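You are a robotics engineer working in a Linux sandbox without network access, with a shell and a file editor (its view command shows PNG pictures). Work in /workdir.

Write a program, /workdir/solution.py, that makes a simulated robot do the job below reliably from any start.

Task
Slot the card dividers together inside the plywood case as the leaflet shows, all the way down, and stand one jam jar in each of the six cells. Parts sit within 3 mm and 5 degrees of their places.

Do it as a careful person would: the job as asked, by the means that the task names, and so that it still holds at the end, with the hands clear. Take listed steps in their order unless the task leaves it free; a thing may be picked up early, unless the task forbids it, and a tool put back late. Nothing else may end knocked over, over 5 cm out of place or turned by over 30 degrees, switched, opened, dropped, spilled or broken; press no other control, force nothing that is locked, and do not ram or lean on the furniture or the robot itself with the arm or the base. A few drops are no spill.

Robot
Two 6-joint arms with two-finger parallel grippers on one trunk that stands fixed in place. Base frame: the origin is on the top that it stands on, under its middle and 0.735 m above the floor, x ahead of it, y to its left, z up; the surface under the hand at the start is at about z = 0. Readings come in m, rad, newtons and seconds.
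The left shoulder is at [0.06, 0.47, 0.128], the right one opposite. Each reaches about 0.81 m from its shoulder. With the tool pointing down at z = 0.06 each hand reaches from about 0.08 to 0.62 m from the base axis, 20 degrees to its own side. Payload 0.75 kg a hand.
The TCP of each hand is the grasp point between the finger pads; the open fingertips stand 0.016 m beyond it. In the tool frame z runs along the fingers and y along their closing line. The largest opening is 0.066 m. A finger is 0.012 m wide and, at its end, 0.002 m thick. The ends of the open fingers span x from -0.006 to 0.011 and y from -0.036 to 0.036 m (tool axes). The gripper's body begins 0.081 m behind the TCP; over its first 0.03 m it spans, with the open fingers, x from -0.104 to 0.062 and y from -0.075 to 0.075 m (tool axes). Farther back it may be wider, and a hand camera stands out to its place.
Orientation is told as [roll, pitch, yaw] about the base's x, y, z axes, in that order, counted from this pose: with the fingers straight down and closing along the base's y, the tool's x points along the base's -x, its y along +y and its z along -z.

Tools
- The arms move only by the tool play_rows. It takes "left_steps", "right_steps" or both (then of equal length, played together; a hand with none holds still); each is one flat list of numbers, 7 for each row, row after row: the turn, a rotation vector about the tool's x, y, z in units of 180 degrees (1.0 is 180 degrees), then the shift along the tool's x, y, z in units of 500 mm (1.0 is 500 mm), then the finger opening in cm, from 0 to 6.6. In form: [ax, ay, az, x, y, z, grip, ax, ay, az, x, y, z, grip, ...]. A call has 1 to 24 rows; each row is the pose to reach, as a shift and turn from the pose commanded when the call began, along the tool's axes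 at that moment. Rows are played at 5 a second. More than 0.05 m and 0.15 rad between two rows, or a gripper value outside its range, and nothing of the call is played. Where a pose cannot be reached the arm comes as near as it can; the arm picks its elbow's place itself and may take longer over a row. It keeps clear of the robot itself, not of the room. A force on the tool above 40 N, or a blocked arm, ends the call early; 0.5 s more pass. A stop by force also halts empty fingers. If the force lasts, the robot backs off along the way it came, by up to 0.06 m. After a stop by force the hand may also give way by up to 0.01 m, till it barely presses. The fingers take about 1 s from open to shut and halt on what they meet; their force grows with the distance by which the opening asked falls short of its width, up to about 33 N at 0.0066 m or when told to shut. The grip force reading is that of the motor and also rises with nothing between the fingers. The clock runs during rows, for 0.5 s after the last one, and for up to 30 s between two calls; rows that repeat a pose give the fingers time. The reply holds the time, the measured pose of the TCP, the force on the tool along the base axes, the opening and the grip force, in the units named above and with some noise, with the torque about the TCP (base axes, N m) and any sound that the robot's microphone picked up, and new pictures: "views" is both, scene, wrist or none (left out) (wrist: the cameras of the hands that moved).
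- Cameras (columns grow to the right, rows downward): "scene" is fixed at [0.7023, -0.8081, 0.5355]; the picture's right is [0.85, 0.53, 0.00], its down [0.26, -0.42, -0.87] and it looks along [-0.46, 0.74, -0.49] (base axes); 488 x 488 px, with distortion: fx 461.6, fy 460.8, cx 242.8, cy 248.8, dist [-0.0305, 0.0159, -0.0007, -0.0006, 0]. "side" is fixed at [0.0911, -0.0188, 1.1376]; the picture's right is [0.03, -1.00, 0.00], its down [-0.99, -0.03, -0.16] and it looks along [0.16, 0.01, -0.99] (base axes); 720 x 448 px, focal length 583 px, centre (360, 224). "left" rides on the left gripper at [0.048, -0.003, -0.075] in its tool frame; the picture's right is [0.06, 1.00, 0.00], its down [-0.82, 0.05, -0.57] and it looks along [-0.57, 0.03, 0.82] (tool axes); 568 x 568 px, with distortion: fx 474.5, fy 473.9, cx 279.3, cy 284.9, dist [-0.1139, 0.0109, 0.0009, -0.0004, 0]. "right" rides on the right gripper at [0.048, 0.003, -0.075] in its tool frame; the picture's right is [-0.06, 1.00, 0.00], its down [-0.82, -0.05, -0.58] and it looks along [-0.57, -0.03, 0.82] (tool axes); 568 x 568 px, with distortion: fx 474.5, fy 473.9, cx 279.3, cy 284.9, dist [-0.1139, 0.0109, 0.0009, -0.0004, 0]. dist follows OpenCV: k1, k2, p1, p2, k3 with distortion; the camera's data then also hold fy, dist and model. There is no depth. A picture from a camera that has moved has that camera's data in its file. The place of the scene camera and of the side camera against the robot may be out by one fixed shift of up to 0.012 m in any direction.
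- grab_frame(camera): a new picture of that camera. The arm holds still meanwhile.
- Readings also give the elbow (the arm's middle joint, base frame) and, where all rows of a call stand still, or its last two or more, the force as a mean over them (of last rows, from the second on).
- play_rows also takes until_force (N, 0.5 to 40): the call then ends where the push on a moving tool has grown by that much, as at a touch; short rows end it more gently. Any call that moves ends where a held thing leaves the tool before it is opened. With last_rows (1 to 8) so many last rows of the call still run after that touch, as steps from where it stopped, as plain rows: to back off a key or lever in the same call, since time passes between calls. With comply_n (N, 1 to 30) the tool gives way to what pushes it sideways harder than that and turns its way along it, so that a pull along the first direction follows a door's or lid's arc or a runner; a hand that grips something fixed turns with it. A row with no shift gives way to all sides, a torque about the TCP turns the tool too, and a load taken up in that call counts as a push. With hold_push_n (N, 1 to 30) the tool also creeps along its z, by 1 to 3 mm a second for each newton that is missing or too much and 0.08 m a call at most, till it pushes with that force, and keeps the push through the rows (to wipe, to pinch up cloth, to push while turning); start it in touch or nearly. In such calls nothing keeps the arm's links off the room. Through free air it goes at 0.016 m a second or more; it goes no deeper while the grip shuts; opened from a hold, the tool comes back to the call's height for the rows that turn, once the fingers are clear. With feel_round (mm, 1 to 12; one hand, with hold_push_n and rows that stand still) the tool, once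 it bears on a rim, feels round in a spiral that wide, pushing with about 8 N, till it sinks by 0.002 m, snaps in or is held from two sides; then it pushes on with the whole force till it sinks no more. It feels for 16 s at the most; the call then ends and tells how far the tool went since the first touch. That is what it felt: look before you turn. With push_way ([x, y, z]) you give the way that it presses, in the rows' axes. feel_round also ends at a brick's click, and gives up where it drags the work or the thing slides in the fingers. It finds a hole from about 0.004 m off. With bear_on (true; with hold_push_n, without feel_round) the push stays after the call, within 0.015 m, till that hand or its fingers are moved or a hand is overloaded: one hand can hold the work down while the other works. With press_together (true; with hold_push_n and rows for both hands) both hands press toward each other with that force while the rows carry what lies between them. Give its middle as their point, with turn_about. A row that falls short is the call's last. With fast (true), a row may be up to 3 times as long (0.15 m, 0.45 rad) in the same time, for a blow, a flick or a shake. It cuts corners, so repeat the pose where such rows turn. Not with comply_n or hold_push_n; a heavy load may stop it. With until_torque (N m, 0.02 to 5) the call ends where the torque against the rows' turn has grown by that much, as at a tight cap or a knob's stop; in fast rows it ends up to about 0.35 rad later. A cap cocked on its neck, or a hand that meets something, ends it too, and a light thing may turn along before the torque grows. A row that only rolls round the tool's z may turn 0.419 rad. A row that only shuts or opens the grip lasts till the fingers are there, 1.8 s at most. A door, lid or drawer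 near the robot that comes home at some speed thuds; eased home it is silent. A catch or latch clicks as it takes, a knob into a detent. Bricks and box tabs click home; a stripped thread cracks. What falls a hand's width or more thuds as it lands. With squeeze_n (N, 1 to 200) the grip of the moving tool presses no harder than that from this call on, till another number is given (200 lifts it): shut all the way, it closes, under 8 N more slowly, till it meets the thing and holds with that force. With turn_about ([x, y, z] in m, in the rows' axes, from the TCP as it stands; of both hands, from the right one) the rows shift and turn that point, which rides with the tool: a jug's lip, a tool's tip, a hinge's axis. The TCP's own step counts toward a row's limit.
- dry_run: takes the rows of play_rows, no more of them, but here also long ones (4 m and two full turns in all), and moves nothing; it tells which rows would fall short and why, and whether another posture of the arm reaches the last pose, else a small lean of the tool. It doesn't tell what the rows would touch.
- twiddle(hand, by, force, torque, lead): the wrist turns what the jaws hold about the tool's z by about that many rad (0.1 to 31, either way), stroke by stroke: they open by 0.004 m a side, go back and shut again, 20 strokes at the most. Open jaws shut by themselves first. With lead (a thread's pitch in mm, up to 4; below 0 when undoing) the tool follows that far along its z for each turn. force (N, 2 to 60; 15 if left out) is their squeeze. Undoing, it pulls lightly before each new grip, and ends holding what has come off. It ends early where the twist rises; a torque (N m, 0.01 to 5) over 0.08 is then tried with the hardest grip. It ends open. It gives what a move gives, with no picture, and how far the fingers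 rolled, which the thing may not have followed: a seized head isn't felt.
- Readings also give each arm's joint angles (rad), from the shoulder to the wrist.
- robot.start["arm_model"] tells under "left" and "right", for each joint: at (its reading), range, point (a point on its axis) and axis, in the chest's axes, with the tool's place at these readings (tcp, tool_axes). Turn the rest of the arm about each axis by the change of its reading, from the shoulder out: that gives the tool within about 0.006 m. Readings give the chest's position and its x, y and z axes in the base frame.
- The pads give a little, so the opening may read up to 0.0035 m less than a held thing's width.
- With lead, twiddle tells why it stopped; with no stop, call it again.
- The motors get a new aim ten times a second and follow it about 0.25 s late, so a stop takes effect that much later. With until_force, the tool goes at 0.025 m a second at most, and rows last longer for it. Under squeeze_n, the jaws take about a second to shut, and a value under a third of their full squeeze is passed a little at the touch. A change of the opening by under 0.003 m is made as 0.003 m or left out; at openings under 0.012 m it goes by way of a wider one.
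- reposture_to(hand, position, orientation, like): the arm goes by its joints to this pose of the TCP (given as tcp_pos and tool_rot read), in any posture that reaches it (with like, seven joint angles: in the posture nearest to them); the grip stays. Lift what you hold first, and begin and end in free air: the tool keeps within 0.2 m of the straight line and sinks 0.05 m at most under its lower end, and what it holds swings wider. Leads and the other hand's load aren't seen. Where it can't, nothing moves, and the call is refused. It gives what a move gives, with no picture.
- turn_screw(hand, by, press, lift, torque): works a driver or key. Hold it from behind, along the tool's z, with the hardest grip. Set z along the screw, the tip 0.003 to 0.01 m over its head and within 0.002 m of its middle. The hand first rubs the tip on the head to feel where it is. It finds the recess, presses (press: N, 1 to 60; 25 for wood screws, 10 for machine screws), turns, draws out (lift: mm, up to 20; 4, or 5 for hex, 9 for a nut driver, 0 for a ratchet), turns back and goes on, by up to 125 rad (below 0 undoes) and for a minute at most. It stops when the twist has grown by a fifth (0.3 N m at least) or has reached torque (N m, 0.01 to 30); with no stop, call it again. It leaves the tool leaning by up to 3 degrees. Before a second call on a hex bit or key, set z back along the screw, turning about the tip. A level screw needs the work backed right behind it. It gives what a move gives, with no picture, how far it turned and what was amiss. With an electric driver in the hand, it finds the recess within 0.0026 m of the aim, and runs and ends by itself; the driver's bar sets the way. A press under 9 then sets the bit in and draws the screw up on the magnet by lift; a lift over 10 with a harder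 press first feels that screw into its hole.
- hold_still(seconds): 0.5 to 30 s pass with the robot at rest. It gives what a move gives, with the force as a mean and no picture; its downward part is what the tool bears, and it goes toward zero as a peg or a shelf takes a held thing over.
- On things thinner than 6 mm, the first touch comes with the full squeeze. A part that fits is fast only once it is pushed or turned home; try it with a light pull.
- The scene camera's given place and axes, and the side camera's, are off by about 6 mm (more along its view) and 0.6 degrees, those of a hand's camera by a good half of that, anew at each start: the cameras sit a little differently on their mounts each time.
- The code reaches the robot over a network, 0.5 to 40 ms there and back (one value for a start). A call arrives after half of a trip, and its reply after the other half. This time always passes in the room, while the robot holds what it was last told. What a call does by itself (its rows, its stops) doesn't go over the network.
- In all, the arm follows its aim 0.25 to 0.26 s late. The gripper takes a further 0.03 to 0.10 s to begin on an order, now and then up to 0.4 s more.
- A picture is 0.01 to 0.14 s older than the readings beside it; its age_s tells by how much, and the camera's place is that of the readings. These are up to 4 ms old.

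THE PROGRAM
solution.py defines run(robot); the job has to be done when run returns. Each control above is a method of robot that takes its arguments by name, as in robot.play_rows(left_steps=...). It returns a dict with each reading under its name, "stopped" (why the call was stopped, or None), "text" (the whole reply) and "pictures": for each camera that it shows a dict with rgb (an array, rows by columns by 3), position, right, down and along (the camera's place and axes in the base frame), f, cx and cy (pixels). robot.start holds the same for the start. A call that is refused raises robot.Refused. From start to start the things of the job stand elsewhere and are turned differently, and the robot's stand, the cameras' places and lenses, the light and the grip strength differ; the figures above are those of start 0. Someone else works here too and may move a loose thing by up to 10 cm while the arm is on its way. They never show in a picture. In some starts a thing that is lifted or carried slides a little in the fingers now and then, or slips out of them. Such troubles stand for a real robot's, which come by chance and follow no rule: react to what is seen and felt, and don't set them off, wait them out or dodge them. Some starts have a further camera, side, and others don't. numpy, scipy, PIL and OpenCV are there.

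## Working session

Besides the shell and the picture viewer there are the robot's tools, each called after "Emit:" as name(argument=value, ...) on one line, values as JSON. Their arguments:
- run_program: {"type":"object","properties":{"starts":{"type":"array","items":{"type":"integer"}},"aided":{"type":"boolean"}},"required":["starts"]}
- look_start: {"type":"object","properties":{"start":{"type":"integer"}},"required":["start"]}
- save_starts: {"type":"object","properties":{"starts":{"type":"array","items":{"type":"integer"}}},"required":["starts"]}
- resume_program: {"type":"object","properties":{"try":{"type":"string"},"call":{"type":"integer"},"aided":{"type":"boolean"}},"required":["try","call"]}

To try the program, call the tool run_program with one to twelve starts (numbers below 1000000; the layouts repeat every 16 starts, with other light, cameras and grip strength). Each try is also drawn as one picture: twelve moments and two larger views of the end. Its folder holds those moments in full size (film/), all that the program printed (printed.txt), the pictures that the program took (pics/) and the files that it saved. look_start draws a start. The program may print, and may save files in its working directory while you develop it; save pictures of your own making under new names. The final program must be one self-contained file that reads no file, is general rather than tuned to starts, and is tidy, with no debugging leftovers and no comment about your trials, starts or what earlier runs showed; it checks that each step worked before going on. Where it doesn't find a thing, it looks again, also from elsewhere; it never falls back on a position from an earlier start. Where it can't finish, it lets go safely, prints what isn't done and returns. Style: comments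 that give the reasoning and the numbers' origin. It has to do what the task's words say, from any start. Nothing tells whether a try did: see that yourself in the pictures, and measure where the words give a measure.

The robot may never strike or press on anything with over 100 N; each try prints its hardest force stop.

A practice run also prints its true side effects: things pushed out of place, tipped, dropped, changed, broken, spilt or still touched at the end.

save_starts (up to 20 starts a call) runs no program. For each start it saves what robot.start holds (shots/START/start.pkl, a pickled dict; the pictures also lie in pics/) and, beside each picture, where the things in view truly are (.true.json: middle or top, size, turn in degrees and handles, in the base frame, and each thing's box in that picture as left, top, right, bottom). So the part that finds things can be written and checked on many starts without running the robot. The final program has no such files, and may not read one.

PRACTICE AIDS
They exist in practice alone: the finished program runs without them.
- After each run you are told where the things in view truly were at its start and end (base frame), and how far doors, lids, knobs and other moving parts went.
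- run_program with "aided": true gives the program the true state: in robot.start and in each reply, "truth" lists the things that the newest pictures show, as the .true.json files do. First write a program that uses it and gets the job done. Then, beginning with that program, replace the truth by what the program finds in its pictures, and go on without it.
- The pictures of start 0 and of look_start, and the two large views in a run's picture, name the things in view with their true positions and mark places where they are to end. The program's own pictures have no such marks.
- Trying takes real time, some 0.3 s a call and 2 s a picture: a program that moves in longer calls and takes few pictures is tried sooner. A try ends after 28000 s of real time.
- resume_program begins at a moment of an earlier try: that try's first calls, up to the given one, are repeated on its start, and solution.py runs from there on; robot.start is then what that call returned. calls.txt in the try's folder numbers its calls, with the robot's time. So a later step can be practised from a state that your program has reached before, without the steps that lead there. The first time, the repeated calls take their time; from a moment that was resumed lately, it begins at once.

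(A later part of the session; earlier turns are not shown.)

```bash
cd /workdir; wc -l src/*.py; cat src/p0_head.py src/p1_shapes.py
```

```text
   86 src/p0_head.py
  221 src/p1_shapes.py
  242 src/p2_vision.py
  110 src/p3_world.py
  223 src/p4_arm.py
   99 src/p5_room.py
  159 src/p6_eyes.py
  189 src/p7_plan.py
  440 src/p8_job.py
 1769 total
"""Slot the card dividers together in the plywood case and stand a jam jar in each cell.

The leaflet's order: three long dividers, slots up, into the guides on the case's end walls;
four cross dividers, slots down, across them; then the six jars.

The lead-ins leave about 4 mm for error, while the arms' readings are off by degrees. So the
program fits edge models of the things to the hand cameras' pictures, and one Kalman filter
estimates the things' places together with each arm's joint offsets and camera seat.
Lengths are in m and angles in rad throughout.
"""
import copy
import functools
import itertools

import cv2
import numpy as np
from numpy.linalg import norm
from scipy.linalg import block_diag
from scipy.spatial import ConvexHull
from scipy.spatial.transform import Rotation


class Trouble(Exception):
    """A step did not work out."""


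# ---------------------------------------------------------------- poses (4 x 4 matrices)

X, Y, Z = np.eye(3)
FINGERS_DOWN = np.diag([-1.0, 1.0, -1.0])    # the tool's axes at roll = pitch = yaw = 0


def pose(R=np.eye(3), p=(0, 0, 0)):
    T = np.eye(4)
    T[:3, :3], T[:3, 3] = R, p
    return T


def inv(T):
    return pose(T[:3, :3].T, -T[:3, :3].T @ T[:3, 3])


def turn(vector):
    return cv2.Rodrigues(np.asarray(vector, float))[0]


def carry(T, points):
    return points @ T[:3, :3].T + T[:3, 3]


def upright(x, y, yaw=0.0, z=0.0):
    return pose(turn(yaw * Z), (x, y, z))


def raised(T, dz):
    return pose(p=dz * Z) @ T


def heading(T):
    return np.arctan2(T[1, 0], T[0, 0])


def wrap(angle):
    return (angle + np.pi) % (2 * np.pi) - np.pi


def step(v):
    """The pose for a six-vector of shift and turn."""
    return pose(turn(v[3:]), v[:3])


def unstep(T):
    return np.r_[T[:3, 3], Rotation.from_matrix(T[:3, :3]).as_rotvec()]


def adjoint(T):
    """Takes a small shift and turn from the axes of T to those that T is given in."""
    R = T[:3, :3]
    return np.block([[R, np.cross(T[:3, 3], R.T).T], [np.zeros((3, 3)), R]])


def tool_axes(yaw, lean=0.0, roll=0.0):
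    """The robot's roll, pitch, yaw. A positive lean points the fingers away from the camera."""
    return turn(yaw * Z) @ turn(-lean * Y) @ turn(roll * X) @ FINGERS_DOWN


# ---------------------------------------------------------------- what the things look like

# Sizes as measured in close-up pictures. Each thing's origin is the middle of its underside.
CASE_X, CASE_Y, RIM = 0.124, 0.093, 0.099    # half length, half width, height
PLY = 0.009                                  # walls and floor
PITCH = 0.062                                # of guides, slots and cells
GUIDE_TOP = 0.086
CARD_H, CARD_T = 0.066, 0.003
RACK_PITCH, RACK_FLOOR, RACK_TOP = 0.036, 0.008, 0.024
JAR_R, LID_R, JAR_H, LID_H = 0.027, 0.0251, 0.088, 0.014
TIP, OPEN = 0.016, 0.066                     # fingertips beyond the TCP; the widest opening

# Colours of lit top faces. Only their ratios count, so a camera's colour cast drops out.
TABLE, WOOD, GUIDE, RACK = (90, 105, 128), (215, 168, 112), (125, 80, 48), (90, 58, 42)
BROWN, WHITE, GOLD, JAM = (170, 122, 80), (210, 200, 185), (190, 145, 40), (70, 30, 50)
BLACK = (45, 45, 45)


def oblong(xs, ys, z):
    return [(xs[0], ys[0], z), (xs[1], ys[0], z), (xs[1], ys[1], z), (xs[0], ys[1], z)]


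class Shape:
    """A rigid thing made of convex pieces and upright drums, each of one colour."""

    def __init__(self):
        self.pieces, self.drums, self.edges, self.skin = [], [], [], []

    def hull(self, points, colour=BLACK, spacing=0.01):
        """Also keeps points along its edges and across its faces, to check clearances with."""
        hull = ConvexHull(points)
        planes = hull.equations[np.unique(hull.equations.round(6) + 0.0, axis=0, return_index=True)[1]]
        self.pieces.append((planes, colour))
        self.skin.append(np.mean(points, 0))
        for i, j in {pair for face in hull.simplices for pair in itertools.combinations(sorted(face), 2)}:
            self.skin += list(np.linspace(points[i], points[j], int(norm(points[i] - points[j]) / spacing) + 2))
        return self

    def loft(self, sections, colour, edged=True):
        """A convex piece through some outlines with the same number of corners."""
        sections = np.array(sections, float)
        self.hull(sections.reshape(-1, 3), colour, 0.02)
        if edged:
            for ends in (sections, np.roll(sections, 1, 1)), (sections[:-1], sections[1:]):
                self.edges += list(np.stack(ends, 2).reshape(-1, 2, 3))

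    def box(self, xs, ys, zs, colour, edged=True):
        self.loft([oblong(xs, ys, z) for z in zs], colour, edged)

    def drum(self, radius, low, high, colour=BLACK, edged=False):
        self.drums.append((radius, low, high, colour, edged))
        self.skin.append((low + high) / 2 * Z)
        for angle in np.arange(32) * np.pi / 16:
            out, along = turn(angle * Z).T[:2] * radius
            for rim in (out + low * Z, out + high * Z):
                self.skin.append(rim)
                self.edges += [(rim - 0.098 * along, rim + 0.098 * along)] * edged
        return self

    def finish(self):
        self.skin = np.unique(np.round(self.skin, 5), axis=0)
        self.low, self.high = self.skin.min(0) - 1e-5, self.skin.max(0) + 1e-5
        self.middle = (self.low + self.high) / 2
        self.edges = np.reshape(self.edges, (-1, 2, 3))
        if self.pieces:
            most = max(len(p) for p, _ in self.pieces)
            self.planes = np.array([np.resize(p, (most, 4)) for p, _ in self.pieces])
            self.colours = np.array([c for _, c in self.pieces], float)
        return self

    def spans(self, points, margin=0.0):
        """Which points lie within a margin of the box round it."""
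        return ((points > self.low - margin) & (points < self.high + margin)).all(-1)

    def gap(self, points, most):
        """How near the points come, if nearer than most. Off a corner it tells somewhat less."""
        points = points[self.spans(points, most)]
        if self.pieces and len(points):
            most = min(most, (self.planes[..., :3] @ points.T + self.planes[..., 3:]).max(1).min())
        for radius, low, high, _, _ in self.drums:
            x, y, z = points.T
            most = np.max([np.hypot(x, y) - radius, z - high, low - z], 0).min(initial=most)
        return most

    def outline(self, eye):
        """Its edges, with the drums' flanks as they are seen from the eye."""
        flanks = []
        for radius, low, high, _, edged in self.drums:
            if edged and np.hypot(*eye[:2]) > 1.2 * radius:
                for sign in (-1, 1):
                    a = np.arctan2(eye[1], eye[0]) + sign * np.arccos(radius / np.hypot(*eye[:2]))
                    flanks.append([(radius * np.cos(a), radius * np.sin(a), z) for z in (low, high)])
        return np.concatenate([self.edges, np.reshape(flanks, (-1, 2, 3))])

    def hit(self, eye, rays):
        """For each ray: where it meets the thing (inf if not), and the normal and colour there."""
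        reach, normal, colour = np.full(len(rays), np.inf), np.zeros(rays.shape), np.zeros(rays.shape)
        rays = np.where(np.abs(rays) < 1e-12, 1e-12, rays)
        a, b = (self.low - eye) / rays, (self.high - eye) / rays
        near = np.flatnonzero(np.maximum(np.minimum(a, b).max(1), 0) < np.maximum(a, b).min(1))
        rays, every = rays[near], np.arange(len(near))

        def keep(t, n, c):
            first = t < reach[near]
            reach[near[first]], normal[near[first]] = t[first], n[first]
            colour[near[first]] = np.broadcast_to(c, n.shape)[first]

        if self.pieces and len(near):
            normals = self.planes[..., :3]
            slope = (rays @ normals.reshape(-1, 3).T).reshape(len(rays), *normals.shape[:2])
            t = -(self.planes[..., 3] + normals @ eye + 1e-5) / np.where(slope == 0, 1e-12, slope)
            entries = np.where(slope < 0, t, -np.inf)
            entry = entries.max(2)
            entry[(entry > np.where(slope >= 0, t, np.inf).min(2)) | (entry < 0)] = np.inf
            piece = entry.argmin(1)
            keep(entry[every, piece], normals[piece, entries[every, piece].argmax(1)], self.colours[piece])
        for radius, low, high, paint, _ in self.drums:
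            square, mid = (rays[:, :2] ** 2).sum(1), -rays[:, :2] @ eye[:2]
            root = mid ** 2 - square * (eye[:2] @ eye[:2] - (radius - 5e-5) ** 2)
            half = np.sqrt(np.maximum(root, 0))
            ends = np.sort((np.array([low, high]) - eye[2]) / rays[:, 2:], axis=1)
            t = np.maximum((mid - half) / square, ends[:, 0])
            keep(np.where((root > 0) & (t > 0) & (t < np.minimum((mid + half) / square, ends[:, 1])), t, np.inf),
                 np.broadcast_to(Z, rays.shape), paint)    # glass and metal mirror the room: no side is in shade
        return reach, normal, colour


def case_shape():
    shape, x, y = Shape(), CASE_X - PLY, CASE_Y - PLY
    shape.box((-x, x), (-y, y), (0, PLY), WOOD)
    rib = (0.008, 0.0019, PLY), (0.008, 0.0019, 0.079), (0.003, 0.007, GUIDE_TOP)    # depth, half the gap, height
    for s in (-1, 1):
        shape.box((-CASE_X, CASE_X), (s * y, s * CASE_Y), (0, RIM), WOOD)
        shape.box((s * x, s * CASE_X), (-y, y), (0, RIM), WOOD)
        for at in (-PITCH, 0, PITCH):    # a guide: two ribs that taper at the top, and the wall in their shade
            for side in (-1, 1):
                shape.loft([oblong((s * x, s * (x - deep)), (at + side * half, at + side * 0.008), z)
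                            for deep, half, z in rib], GUIDE)
            shape.box((s * (x - 1e-4), s * x), (at - 0.002, at + 0.002), (PLY, 0.079), RACK, False)
    return shape.finish()


def card_shape(half, slots, colour, slots_up):
    """Slots are 4 mm wide and go half way; each tooth's corners are cut by 3 x 6 mm."""
    shape, top, root = Shape(), CARD_H, 0.0325
    lefts = [-half] + list((np.arange(slots) - (slots - 1) / 2) * PITCH + 0.002)
    teeth = [[(a, root), (a, top - 0.006), (a + 0.003, top), (-b - 0.003, top), (-b, top - 0.006), (-b, root)]
             for a, b in zip(lefts, lefts[::-1])]
    spine = [(0.003 - half, 0), (half - 0.003, 0), (half, 0.003), (half, root), (-half, root), (-half, 0.003)]
    for outline in teeth + [spine]:
        shape.loft([[(x, y, z if slots_up else top - z) for x, z in outline] for y in (-CARD_T / 2, CARD_T / 2)], colour)
    return shape.finish()


def rack_shape(half, cards):
    """A plate with ribs, which leave a 4 mm groove for each divider."""
    shape, ys = Shape(), (np.arange(cards) - (cards - 1) / 2) * RACK_PITCH
    end = ys[-1] + 0.022
    shape.box((-half, half), (-end, end), (0, RACK_FLOOR), RACK)
    for a, b in zip([-end, *(ys + 0.002)], [*(ys - 0.002), end]):
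        shape.box((-half, half), (a, b), (RACK_FLOOR, RACK_TOP), RACK)
    return shape.finish()


def jar_shape(fallen):
    """The glass takes on the colours round it, so the lid's outline alone is trusted. Which way
    a fallen jar lies shows in the outline of the jam, 2 mm inside the glass and below the label."""
    shape, neck = Shape(), JAR_H - LID_H
    if fallen:
        shape.drum(0.025, 0.003, 0.012, JAM, True).drum(0.025, 0.012, 0.066, JAM)
    else:
        shape.drum(JAR_R, 0, 0.066, JAM)
    return shape.drum(LID_R - 0.002, 0.066, neck, JAM).drum(LID_R, neck, JAR_H, GOLD, True).finish()


JAR, FALLEN_JAR = jar_shape(False), jar_shape(True)
LYING = pose(turn(np.pi / 2 * Y), (-JAR_H / 2, 0, JAR_R))    # a jar on its side, from the spot under its middle


def lies(T):
    return T[2, 2] < 0.5


def block(xs, ys, zs):
    return np.array(list(itertools.product(xs, ys, zs)), float)


def finger_shape(side):
    """In the tool's axes, when shut: a wedge that is 2 mm thick at its tip."""
    shape = Shape()
    sections = [block((-0.006, 0.009), (0, 0.002), (TIP,)), block((-0.01, 0.012), (0, 0.007), (0,)),
                block((-0.023, 0.02), (0, 0.025), (-0.034,)),
                np.r_[block((-0.029, 0.029), (0.003, 0.027), (-0.047,)), block((-0.022, 0.022), (0.006, 0.027), (-0.075,))]]
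    for pair in zip(sections, sections[1:]):
        shape.hull(np.concatenate(pair) * (1, side, 1), spacing=0.006)
    return shape.finish()


def solid(*blocks):
    shape = Shape()
    for spans in blocks:
        shape.hull(block(*spans), spacing=0.025)
    return shape.finish()


FINGERS = finger_shape(-1), finger_shape(1)
PALM = solid(((-0.038, 0.028), (-0.075, 0.075), (-0.073, -0.11)),     # the fingers' rail
             ((-0.112, -0.038), (-0.025, 0.025), (-0.085, -0.14)),    # the housing in front
             ((0.028, 0.062), (-0.016, 0.016), (-0.07, -0.11)),       # the camera
             ((-0.04, 0.04), (-0.04, 0.04), (-0.11, -0.23)))          # the wrist
UPPER_ARM = solid(((-0.03, 0.09), (-0.055, 0.055), (0, 0.33)))
FOREARM = solid(((-0.035, 0.035), (-0.05, 0.05), (0, 0.32)))
TOP = Shape().drum(2.0, -0.1, 0).finish()
MAST = Shape().drum(0.055, 0, 0.06).drum(0.045, 0.06, 0.13).drum(0.03, 0.13, 1.0).finish()
PEDESTAL = Shape().drum(0.11, 0, 0.025).drum(0.07, 0.025, 0.16).finish()


def hand(tool, opening):
    return [(finger, tool @ pose(p=side * opening / 2 * Y)) for finger, side in zip(FINGERS, (-1, 1))] + [(PALM, tool)]
```

```bash
cd /workdir; cat src/p2_vision.py src/p3_world.py
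```

```text
# ---------------------------------------------------------------- matching shapes to pictures

class View:
    """One picture of a hand camera. Points are in the camera's axes (right, down, along)."""

    def __init__(self, picture, arm):
        self.arm, self.rgb = arm, picture["rgb"]
        self.f = np.array([picture["f"], picture.get("fy", picture["f"])])
        self.centre = np.array([picture["cx"], picture["cy"]])
        self.dist = np.array(picture.get("dist", np.zeros(5)), float)
        self.image = cv2.GaussianBlur(self.rgb.astype(np.float32), (0, 0), 0.8)    # evens the grain
        self.size = np.array(self.rgb.shape[1::-1])
        self.free = np.ones(self.rgb.shape[:2], bool)

    def pixels(self, points):
        depth = np.maximum(points[..., 2], 1e-3)
        x, y = points[..., 0] / depth, points[..., 1] / depth
        k1, k2, p1, p2 = self.dist[:4]
        rr = np.minimum(x * x + y * y, 2.0)    # the polynomial holds no farther out
        g = 1 + rr * (k1 + rr * k2)
        return self.centre + self.f * np.stack([x * g + 2 * p1 * x * y + p2 * (rr + 2 * x * x),
                                                y * g + p1 * (rr + 2 * y * y) + 2 * p2 * x * y], -1)

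    def rays(self, pixels):
        rays = np.ones(pixels.shape[:-1] + (3,))
        rays[..., :2] = (pixels - self.centre) / self.f
        for _ in range(5):
            rays[..., :2] += (pixels - self.pixels(rays)) / self.f
        return rays

    def colours(self, pixels, image=None):
        grid = pixels.astype(np.float32)
        return cv2.remap(self.image if image is None else image, grid[..., 0], grid[..., 1],
                         cv2.INTER_LINEAR, borderMode=cv2.BORDER_REPLICATE)

    def shows(self, pixels):
        inside = ((pixels > 4) & (pixels < self.size - 5)).all(-1)
        u, v = np.moveaxis((pixels * inside[..., None]).astype(int), -1, 0)
        return inside & self.free[v, u]

    def blank_out(self, hands, margin):
        """Marks what the hands hide; hands are (shape, pose in the camera's axes)."""
        grid = np.stack(np.meshgrid(*[np.arange(3.5, n, 8) for n in self.size]), -1)
        rays = self.rays(grid).reshape(-1, 3)
        hidden = np.any([np.isfinite(shape.hit(inv(T)[:3, 3], rays @ T[:3, :3])[0]) for shape, T in hands], 0)
        hidden = cv2.resize(hidden.reshape(grid.shape[:2]).astype(np.uint8), None, fx=8, fy=8,
                            interpolation=cv2.INTER_NEAREST)
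        hidden = cv2.resize(hidden, tuple(map(int, self.size)), interpolation=cv2.INTER_NEAREST)
        self.free = self.free & (cv2.distanceTransform(1 - hidden, cv2.DIST_L2, 3) > margin)

    def slopes(self, points, normals):
        """Pixels moved along the normals for a small shift and turn of the points."""
        shift = np.stack([((self.pixels(points + 1e-6 * e) - self.pixels(points)) * normals).sum(1)
                          for e in (X, Y, Z)], 1) * 1e6
        return np.c_[shift, np.cross(points, shift)]


def cast(scene, camera, rays):
    """Depth, colour and share of light along a camera's rays. The light comes mainly from above:
    upright faces show a little over half as bright as level ones."""
    eye, rays = camera[:3, 3], rays @ camera[:3, :3].T
    depth = eye[2] / np.maximum(-rays[:, 2], 1e-3)
    colour, light = np.tile(np.array(TABLE, float), (len(rays), 1)), np.ones(len(rays))
    for shape, T in scene:
        R = T[:3, :3]
        reach, normal, paint = shape.hit((eye - T[:3, 3]) @ R, rays @ R)
        first = reach < depth
        depth[first], colour[first] = reach[first], paint[first]
        light[first] = 0.58 + 0.42 * np.maximum(normal[first] @ R[2], 0)
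    return depth, colour, light


class Marks:
    """Points on the edges that some shapes should show in a picture, 7 pixels apart.

    parts: (shape, pose) in the axes of what is tracked; seen: these axes in the camera's;
    camera and scene, in the base frame, tell what hides an edge and what lies behind it.
    """

    def __init__(self, view, parts, seen, camera, scene):
        self.view, self.round = view, bool(parts[0][0].drums)
        edges = np.concatenate([carry(seen @ T, shape.outline(inv(seen @ T)[:3, 3])) for shape, T in parts])
        start, along = edges[:, 0], edges[:, 1] - edges[:, 0]
        middle = start + along / 2
        length = norm(np.cross(along, middle), axis=1) / np.maximum((middle ** 2).sum(1), 0.005)
        count = np.clip(np.rint(length * view.f[0] / 7).astype(int), 1, 90) * (length * view.f[0] > 4)
        edge = np.repeat(np.arange(len(edges)), count)
        part = (np.arange(len(edge)) - (np.cumsum(count) - count)[edge] + 0.5) / count[edge]
        points = start[edge] + along[edge] * part[:, None]
        keep = np.flatnonzero((points[:, 2] > 0.03) & view.shows(view.pixels(points)))
        keep = keep[(1 - cast(scene, camera, points[keep])[0]) * points[keep, 2] < 0.0004]
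        at = view.pixels(points[keep])
        tangent = view.pixels(points[keep] + 1e-3 * along[edge[keep]]) - at
        normal = tangent[:, ::-1] * (-1, 1) / (norm(tangent, axis=1, keepdims=True) + 1e-12)
        ahead, behind = (cast(scene, camera, view.rays(at + s * 1.5 * normal)) for s in (1, -1))
        lighter = np.log(ahead[2] / behind[2])
        contrast = np.log(ahead[1] / behind[1]) + lighter[:, None]
        # Shade can turn a step in brightness round, unless it is large or that from a top to its side.
        # Then the hue has to tell, or else a step of either sign counts, where one face hides another.
        bright, apart = contrast.mean(1), np.abs(ahead[0] - behind[0]) > 0.008
        sure = ((np.abs(bright) > 0.48) | (bright * lighter > 0.1) & ~apart) & (not self.round)
        contrast -= (bright * ~sure)[:, None]
        either = norm(contrast, axis=1) < 0.2
        contrast[either] = 1
        clear = ~either | apart
        self.points, self.normals, self.either = carry(inv(seen), points[keep[clear]]), normal[clear], either[clear]
        self.contrast = (contrast / norm(contrast, axis=1, keepdims=True))[clear]

    def __len__(self):
        return len(self.points)

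    def profiles(self, seen, reach):
        """How much the colour changes the expected way, at half-pixel steps across each edge."""
        offsets = np.arange(-2 * int(reach) - 3, 2 * int(reach) + 4) / 2
        at = self.view.pixels(carry(seen, self.points))
        line = at[:, None] + offsets[:, None] * self.normals[:, None]
        tangent = (self.normals[:, ::-1] * (1, -1))[:, None]
        colour = sum(self.view.colours(line + k * tangent) for k in (-1.5, 0, 1.5)) / 3
        change, level = colour[:, 4:] - colour[:, :-4], cv2.blur(colour, (9, 1))[:, 2:-2] + 12
        # The edge lies where the plain change peaks; its strength is the change over the brightness.
        plain = (change / level.mean(1, keepdims=True) * self.contrast[:, None]).sum(2)
        strength = (change / level * self.contrast[:, None]).sum(2) * self.view.shows(line[:, 2:-2])
        plain[self.either], strength[self.either] = np.abs(plain[self.either]), np.abs(strength[self.either])
        return at, offsets[2:-2], plain, strength

    def match(self, seen, reach):
        """Pairs each point with the likeliest edge within reach pixels."""
        at, offsets, plain, strength = self.profiles(seen, reach)
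        before, here, after = plain[:, :-2], plain[:, 1:-1], plain[:, 2:]
        peak = (here >= before) & (here > after) & (strength[:, 1:-1] > 0.07)    # above the wood's grain
        merit = peak * np.sqrt(np.abs(strength[:, 1:-1])) * np.exp(-0.7 * (offsets[1:-1] / reach) ** 2)
        best = np.arange(len(at)), merit.argmax(1)
        fine = 0.25 * (before - after)[best] / np.minimum((before - 2 * here + after)[best], -1e-9)
        self.found = merit[best] > 0
        self.targets = at + (self.found * (offsets[1:-1][best[1]] + fine))[:, None] * self.normals

    def misses(self, seen):
        return ((self.targets - self.view.pixels(carry(seen, self.points))) * self.normals).sum(1)

    def noise(self, seen):
        """Half a pixel, twice that for a lid's hue, and a quarter of a millimetre for rounded edges."""
        return np.hypot(1.0 if self.round else 0.5, 0.00025 * self.view.f[0] / carry(seen, self.points)[:, 2])

    def weigh(self, seen, slack=1.5):
        # Neighbours on an edge share their error, so ten of them count as one measurement.
        noise = self.noise(seen)
        self.weights = self.found / noise ** 2 / 10 / (1 + (self.misses(seen) / noise / slack) ** 2)

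    def normal_equations(self, seen):
        slopes = self.view.slopes(carry(seen, self.points), self.normals)
        return slopes.T @ (slopes * self.weights[:, None]), slopes.T @ (self.weights * self.misses(seen))

    def agreeing(self, seen):
        return self.found & (np.abs(self.misses(seen)) < 2 * self.noise(seen))


class Fit:
    """A thing's pose in a camera's axes, as one picture shows it."""

    def __init__(self, seen, marks):
        self.seen, self.marks = seen, marks
        self.quality = marks.agreeing(seen).sum() / (len(marks) + 3)


def align(marks_at, seen, guess, spread, rng):
    """Moves a thing's pose in the camera's axes till its edges lie on the picture's.

    spread is the covariance of the guess. Random trials within it, drawn ever closer round
    the best ones, keep the fit from settling on a neighbouring, parallel edge.
    Returns None if too little of the thing is in view.
    """
    marks = marks_at(seen)
    if len(marks) < 12:
        return None
    stiffness = np.linalg.inv(spread)
    slopes = marks.view.slopes(carry(seen, marks.points), marks.normals)
    searched = np.linalg.inv(stiffness + slopes.T @ slopes / len(marks) / 6.0 ** 2)    # 6 pixels at most
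    blur = np.sqrt(np.mean((slopes @ searched * slopes).sum(1)))
    if blur > 1:
        _, offsets, _, strength = marks.profiles(seen, min(4 * blur + 3, 36))
        strength, mean = np.clip(strength, -0.1, 0.25).astype(np.float32), np.zeros(6)
        away = unstep(seen @ inv(guess))
        for shrink in (1.3, 0.7, 0.4, 0.2, 0.1):
            trials = mean + shrink * rng.standard_normal((600, 6)) @ np.linalg.cholesky(searched).T
            trials[0] = mean
            soft = cv2.GaussianBlur(strength, (0, 1), max(0.6 * shrink * blur, 1))
            column = np.clip(np.rint(2 * (trials @ slopes.T - offsets[0])).astype(int), 0, len(offsets) - 1)
            strain = ((trials + away) @ stiffness * (trials + away)).sum(1)
            mean = trials[(soft[np.arange(len(marks)), column].sum(1) - 0.1 * strain).argmax()]
        seen = step(mean) @ seen
    for reach in ((6, 4, 3) if blur > 3 else (4, 3)):
        if blur > 1 or reach == 3:
            marks = marks_at(seen)
            if len(marks) < 12:
                return None
        marks.match(seen, reach)
        for _ in range(3):
            marks.weigh(seen, reach / 2)
            information, pull = marks.normal_equations(seen)
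            away = unstep(seen @ inv(guess))
            seen = step(np.linalg.solve(information + stiffness, pull - stiffness @ away)) @ seen
    return Fit(seen, marks)


def candidates(view, camera, parts, middle, radius, yaws):
    """Likely spots of a thing on the table within radius of middle, the best first.

    The picture is laid flat at the height of the thing's top, where its top faces show in their
    true size, and brighter in red than the blue table and the shaded faces round them.
    A fallen jar is widest at its axis, and stands out by being redder than blue.
    """
    cell, points = 0.002, np.concatenate([carry(T, shape.skin) for shape, T in parts])
    top, tint = (JAR_R, (1, 0, -1)) if lies(parts[0][1]) else (points[:, 2].max(), (1, 0, 0))
    half = int(np.hypot(*points[:, :2].T).max() / cell) + 8
    ticks = np.arange(-half - int(radius / cell), half + int(radius / cell) + 1) * cell
    xs, ys = np.meshgrid(middle[0] + ticks, middle[1] + ticks)
    points = carry(inv(camera), np.stack([xs, ys, np.full(xs.shape, top)], -1))
    at = view.pixels(points)
    shown = cv2.erode((view.shows(at) & (points[..., 2] > 0.03)).astype(np.uint8), np.ones((3, 3), np.uint8))

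    def gradient(image):
        image = cv2.GaussianBlur(image, (0, 0), 0.7)
        return np.stack([cv2.Sobel(image, cv2.CV_32F, 1, 0), cv2.Sobel(image, cv2.CV_32F, 0, 1)], -1) / 8

    red = gradient(view.colours(at, np.log(cv2.GaussianBlur(view.image, (0, 0), 1.0) + 12) @ np.float32(tint)))
    red *= (shown / np.hypot(norm(red, axis=2), 0.08))[..., None]    # strong edges count alike
    red = cv2.GaussianBlur(red, (0, 0), 0.004 / cell)
    grid = np.stack(np.meshgrid(*[np.arange(-half, half + 1) * cell] * 2), -1).reshape(-1, 2)
    rays, eye = np.c_[grid, np.full(len(grid), -10.0)], np.array([0, 0, top + 10.0])
    face = np.any([shape.hit(carry(inv(T), eye), rays @ T[:3, :3])[0] < 1.0001 for shape, T in parts], 0)
    face = face.reshape(2 * half + 1, -1).astype(np.float32)
    best = which = None
    for yaw in yaws:
        turned = cv2.warpAffine(face, cv2.getRotationMatrix2D((half, half), -np.degrees(yaw), 1), face.shape)
        score = cv2.matchTemplate(red, gradient(turned), cv2.TM_CCORR)
        which = np.full(score.shape, yaw) if best is None else np.where(score > best, yaw, which)
        best = score if best is None else np.maximum(score, best)
    rows, columns = np.nonzero((best == cv2.dilate(best, np.ones((9, 9), np.uint8))) & (best > 0.25 * best.max()))
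    order = np.argsort(-best[rows, columns])[:50]
    return [upright(xs[0, c + half], ys[r + half, 0], which[r, c]) for r, c in zip(rows[order], columns[order])]


# ---------------------------------------------------------------- the estimate of where all is

def doubt(shift, turns, pivot=np.eye(4)):
    """The root of a pose's covariance, from standard deviations along and about a pivot's axes."""
    return adjoint(pivot) * np.r_[np.broadcast_to(shift, 3), np.broadcast_to(turns, 3)]


def on_table(shift, yaw, T=np.eye(4)):
    """The doubt of something that rests on a level surface in the pose T."""
    return doubt((shift, shift, 0.0002), (0.0005, 0.0005, yaw), pose(T[:3, :3].T))


class Belief:
    """Kalman filter over the errors of all poses and calibrations. Each owner has a block of it,
    tells by effects() what that does to its pose, and takes up corrections by nudge()."""

    def __init__(self):
        self.covariance, self.blocks = np.zeros((0, 0)), {}

    def reset(self, owner, root):
        if owner not in self.blocks:
            self.blocks[owner] = slice(len(self.covariance), len(self.covariance) + len(root))
            self.covariance = np.pad(self.covariance, (0, len(root)))
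        self.fade(self.blocks[owner], 0, root)

    def fade(self, block, kept, root):
        self.covariance[block] *= kept
        self.covariance[:, block] *= kept
        self.covariance[block, block] += root @ root.T

    def loosen(self, owner, root):
        self.fade(self.blocks[owner], 1, root)

    def effects(self, owner, columns):
        """6 x n matrix: how the state's errors shift and turn something, in the base frame."""
        matrix = np.zeros((6, len(self.covariance)))
        matrix[:, self.blocks[owner]] = columns
        return matrix

    def relative(self, arm, thing, q=None):
        """The thing's pose in the axes of the arm's camera, and how the state's errors move it there."""
        back = inv(arm.camera(q))
        return back @ thing.pose(), adjoint(back) @ (thing.effects() - arm.effects(q, camera=True))

    def spread(self, effects):
        return effects @ self.covariance @ effects.T + 1e-12 * np.eye(len(effects))

    def gain(self, effects, information):
        shared = self.covariance @ effects.T
        return shared @ np.linalg.inv(np.eye(len(effects)) + information @ effects @ shared)

    def surprise(self, arm, thing, fit):
        """Squared Mahalanobis distance of a fitted pose from the expected one."""
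        seen, effects = self.relative(arm, thing)
        away, information = unstep(fit.seen @ inv(seen)), fit.marks.normal_equations(fit.seen)[0]
        return away @ information @ np.linalg.solve(np.eye(6) + self.spread(effects) @ information, away)

    def fuse(self, arm, thing, marks):
        total = np.zeros(len(self.covariance))
        for _ in range(3):    # iterated, since the first corrections are far from linear
            seen, effects = self.relative(arm, thing)
            information, pull = marks.normal_equations(seen)
            gain = self.gain(effects, information)
            change = gain @ (pull + information @ effects @ total) - total
            for owner, block in self.blocks.items():
                owner.nudge(change[block])
            total += change
        self.covariance -= gain @ information @ effects @ self.covariance
        self.covariance = (self.covariance + self.covariance.T) / 2


class Thing:
    """A thing of the job. It rides on its holder: the table (None), another thing, or an arm."""

    def __init__(self, belief, name, shape, marks_needed):
        self.belief, self.name, self.shape, self.marks_needed = belief, name, shape, marks_needed
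        self.round = bool(shape.drums)
        self.ends = np.array([0 * Z, JAR_H * Z] if self.round else [shape.low[0] * X, shape.high[0] * X])
        self.put(None, None, np.zeros((6, 6)))

    def put(self, holder, local, root):
        self.holder, self.local = holder, local
        self.landmark = False    # whether its edges help to tell where its holder is
        self.belief.reset(self, root)

    def known(self):
        return self.local is not None and (not isinstance(self.holder, Thing) or self.holder.known())

    def pose(self):
        return self.local if self.holder is None else self.holder.pose() @ self.local

    def effects(self):
        own = self.belief.effects(self, adjoint(self.pose()))
        return own if self.holder is None else own + self.holder.effects()

    def nudge(self, change):
        if self.local is not None:
            self.local = self.local @ step(change)

    def offsets(self, spot):
        """How far its ends lie from where they would at a spot, in the spot's axes, either way round."""
        local = inv(spot) @ self.pose()
        return carry(local, self.ends * (np.sign(local[0, 0]), 1, 1)) - self.ends

    def sway(self, base):
        """6 x n matrix: how the state's errors shift its two ends against another thing."""
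        effects = adjoint(inv(self.pose())) @ (self.effects() - base.effects())
        return np.concatenate([(adjoint(pose(p=-end)) @ effects)[:3] for end in self.ends])
```

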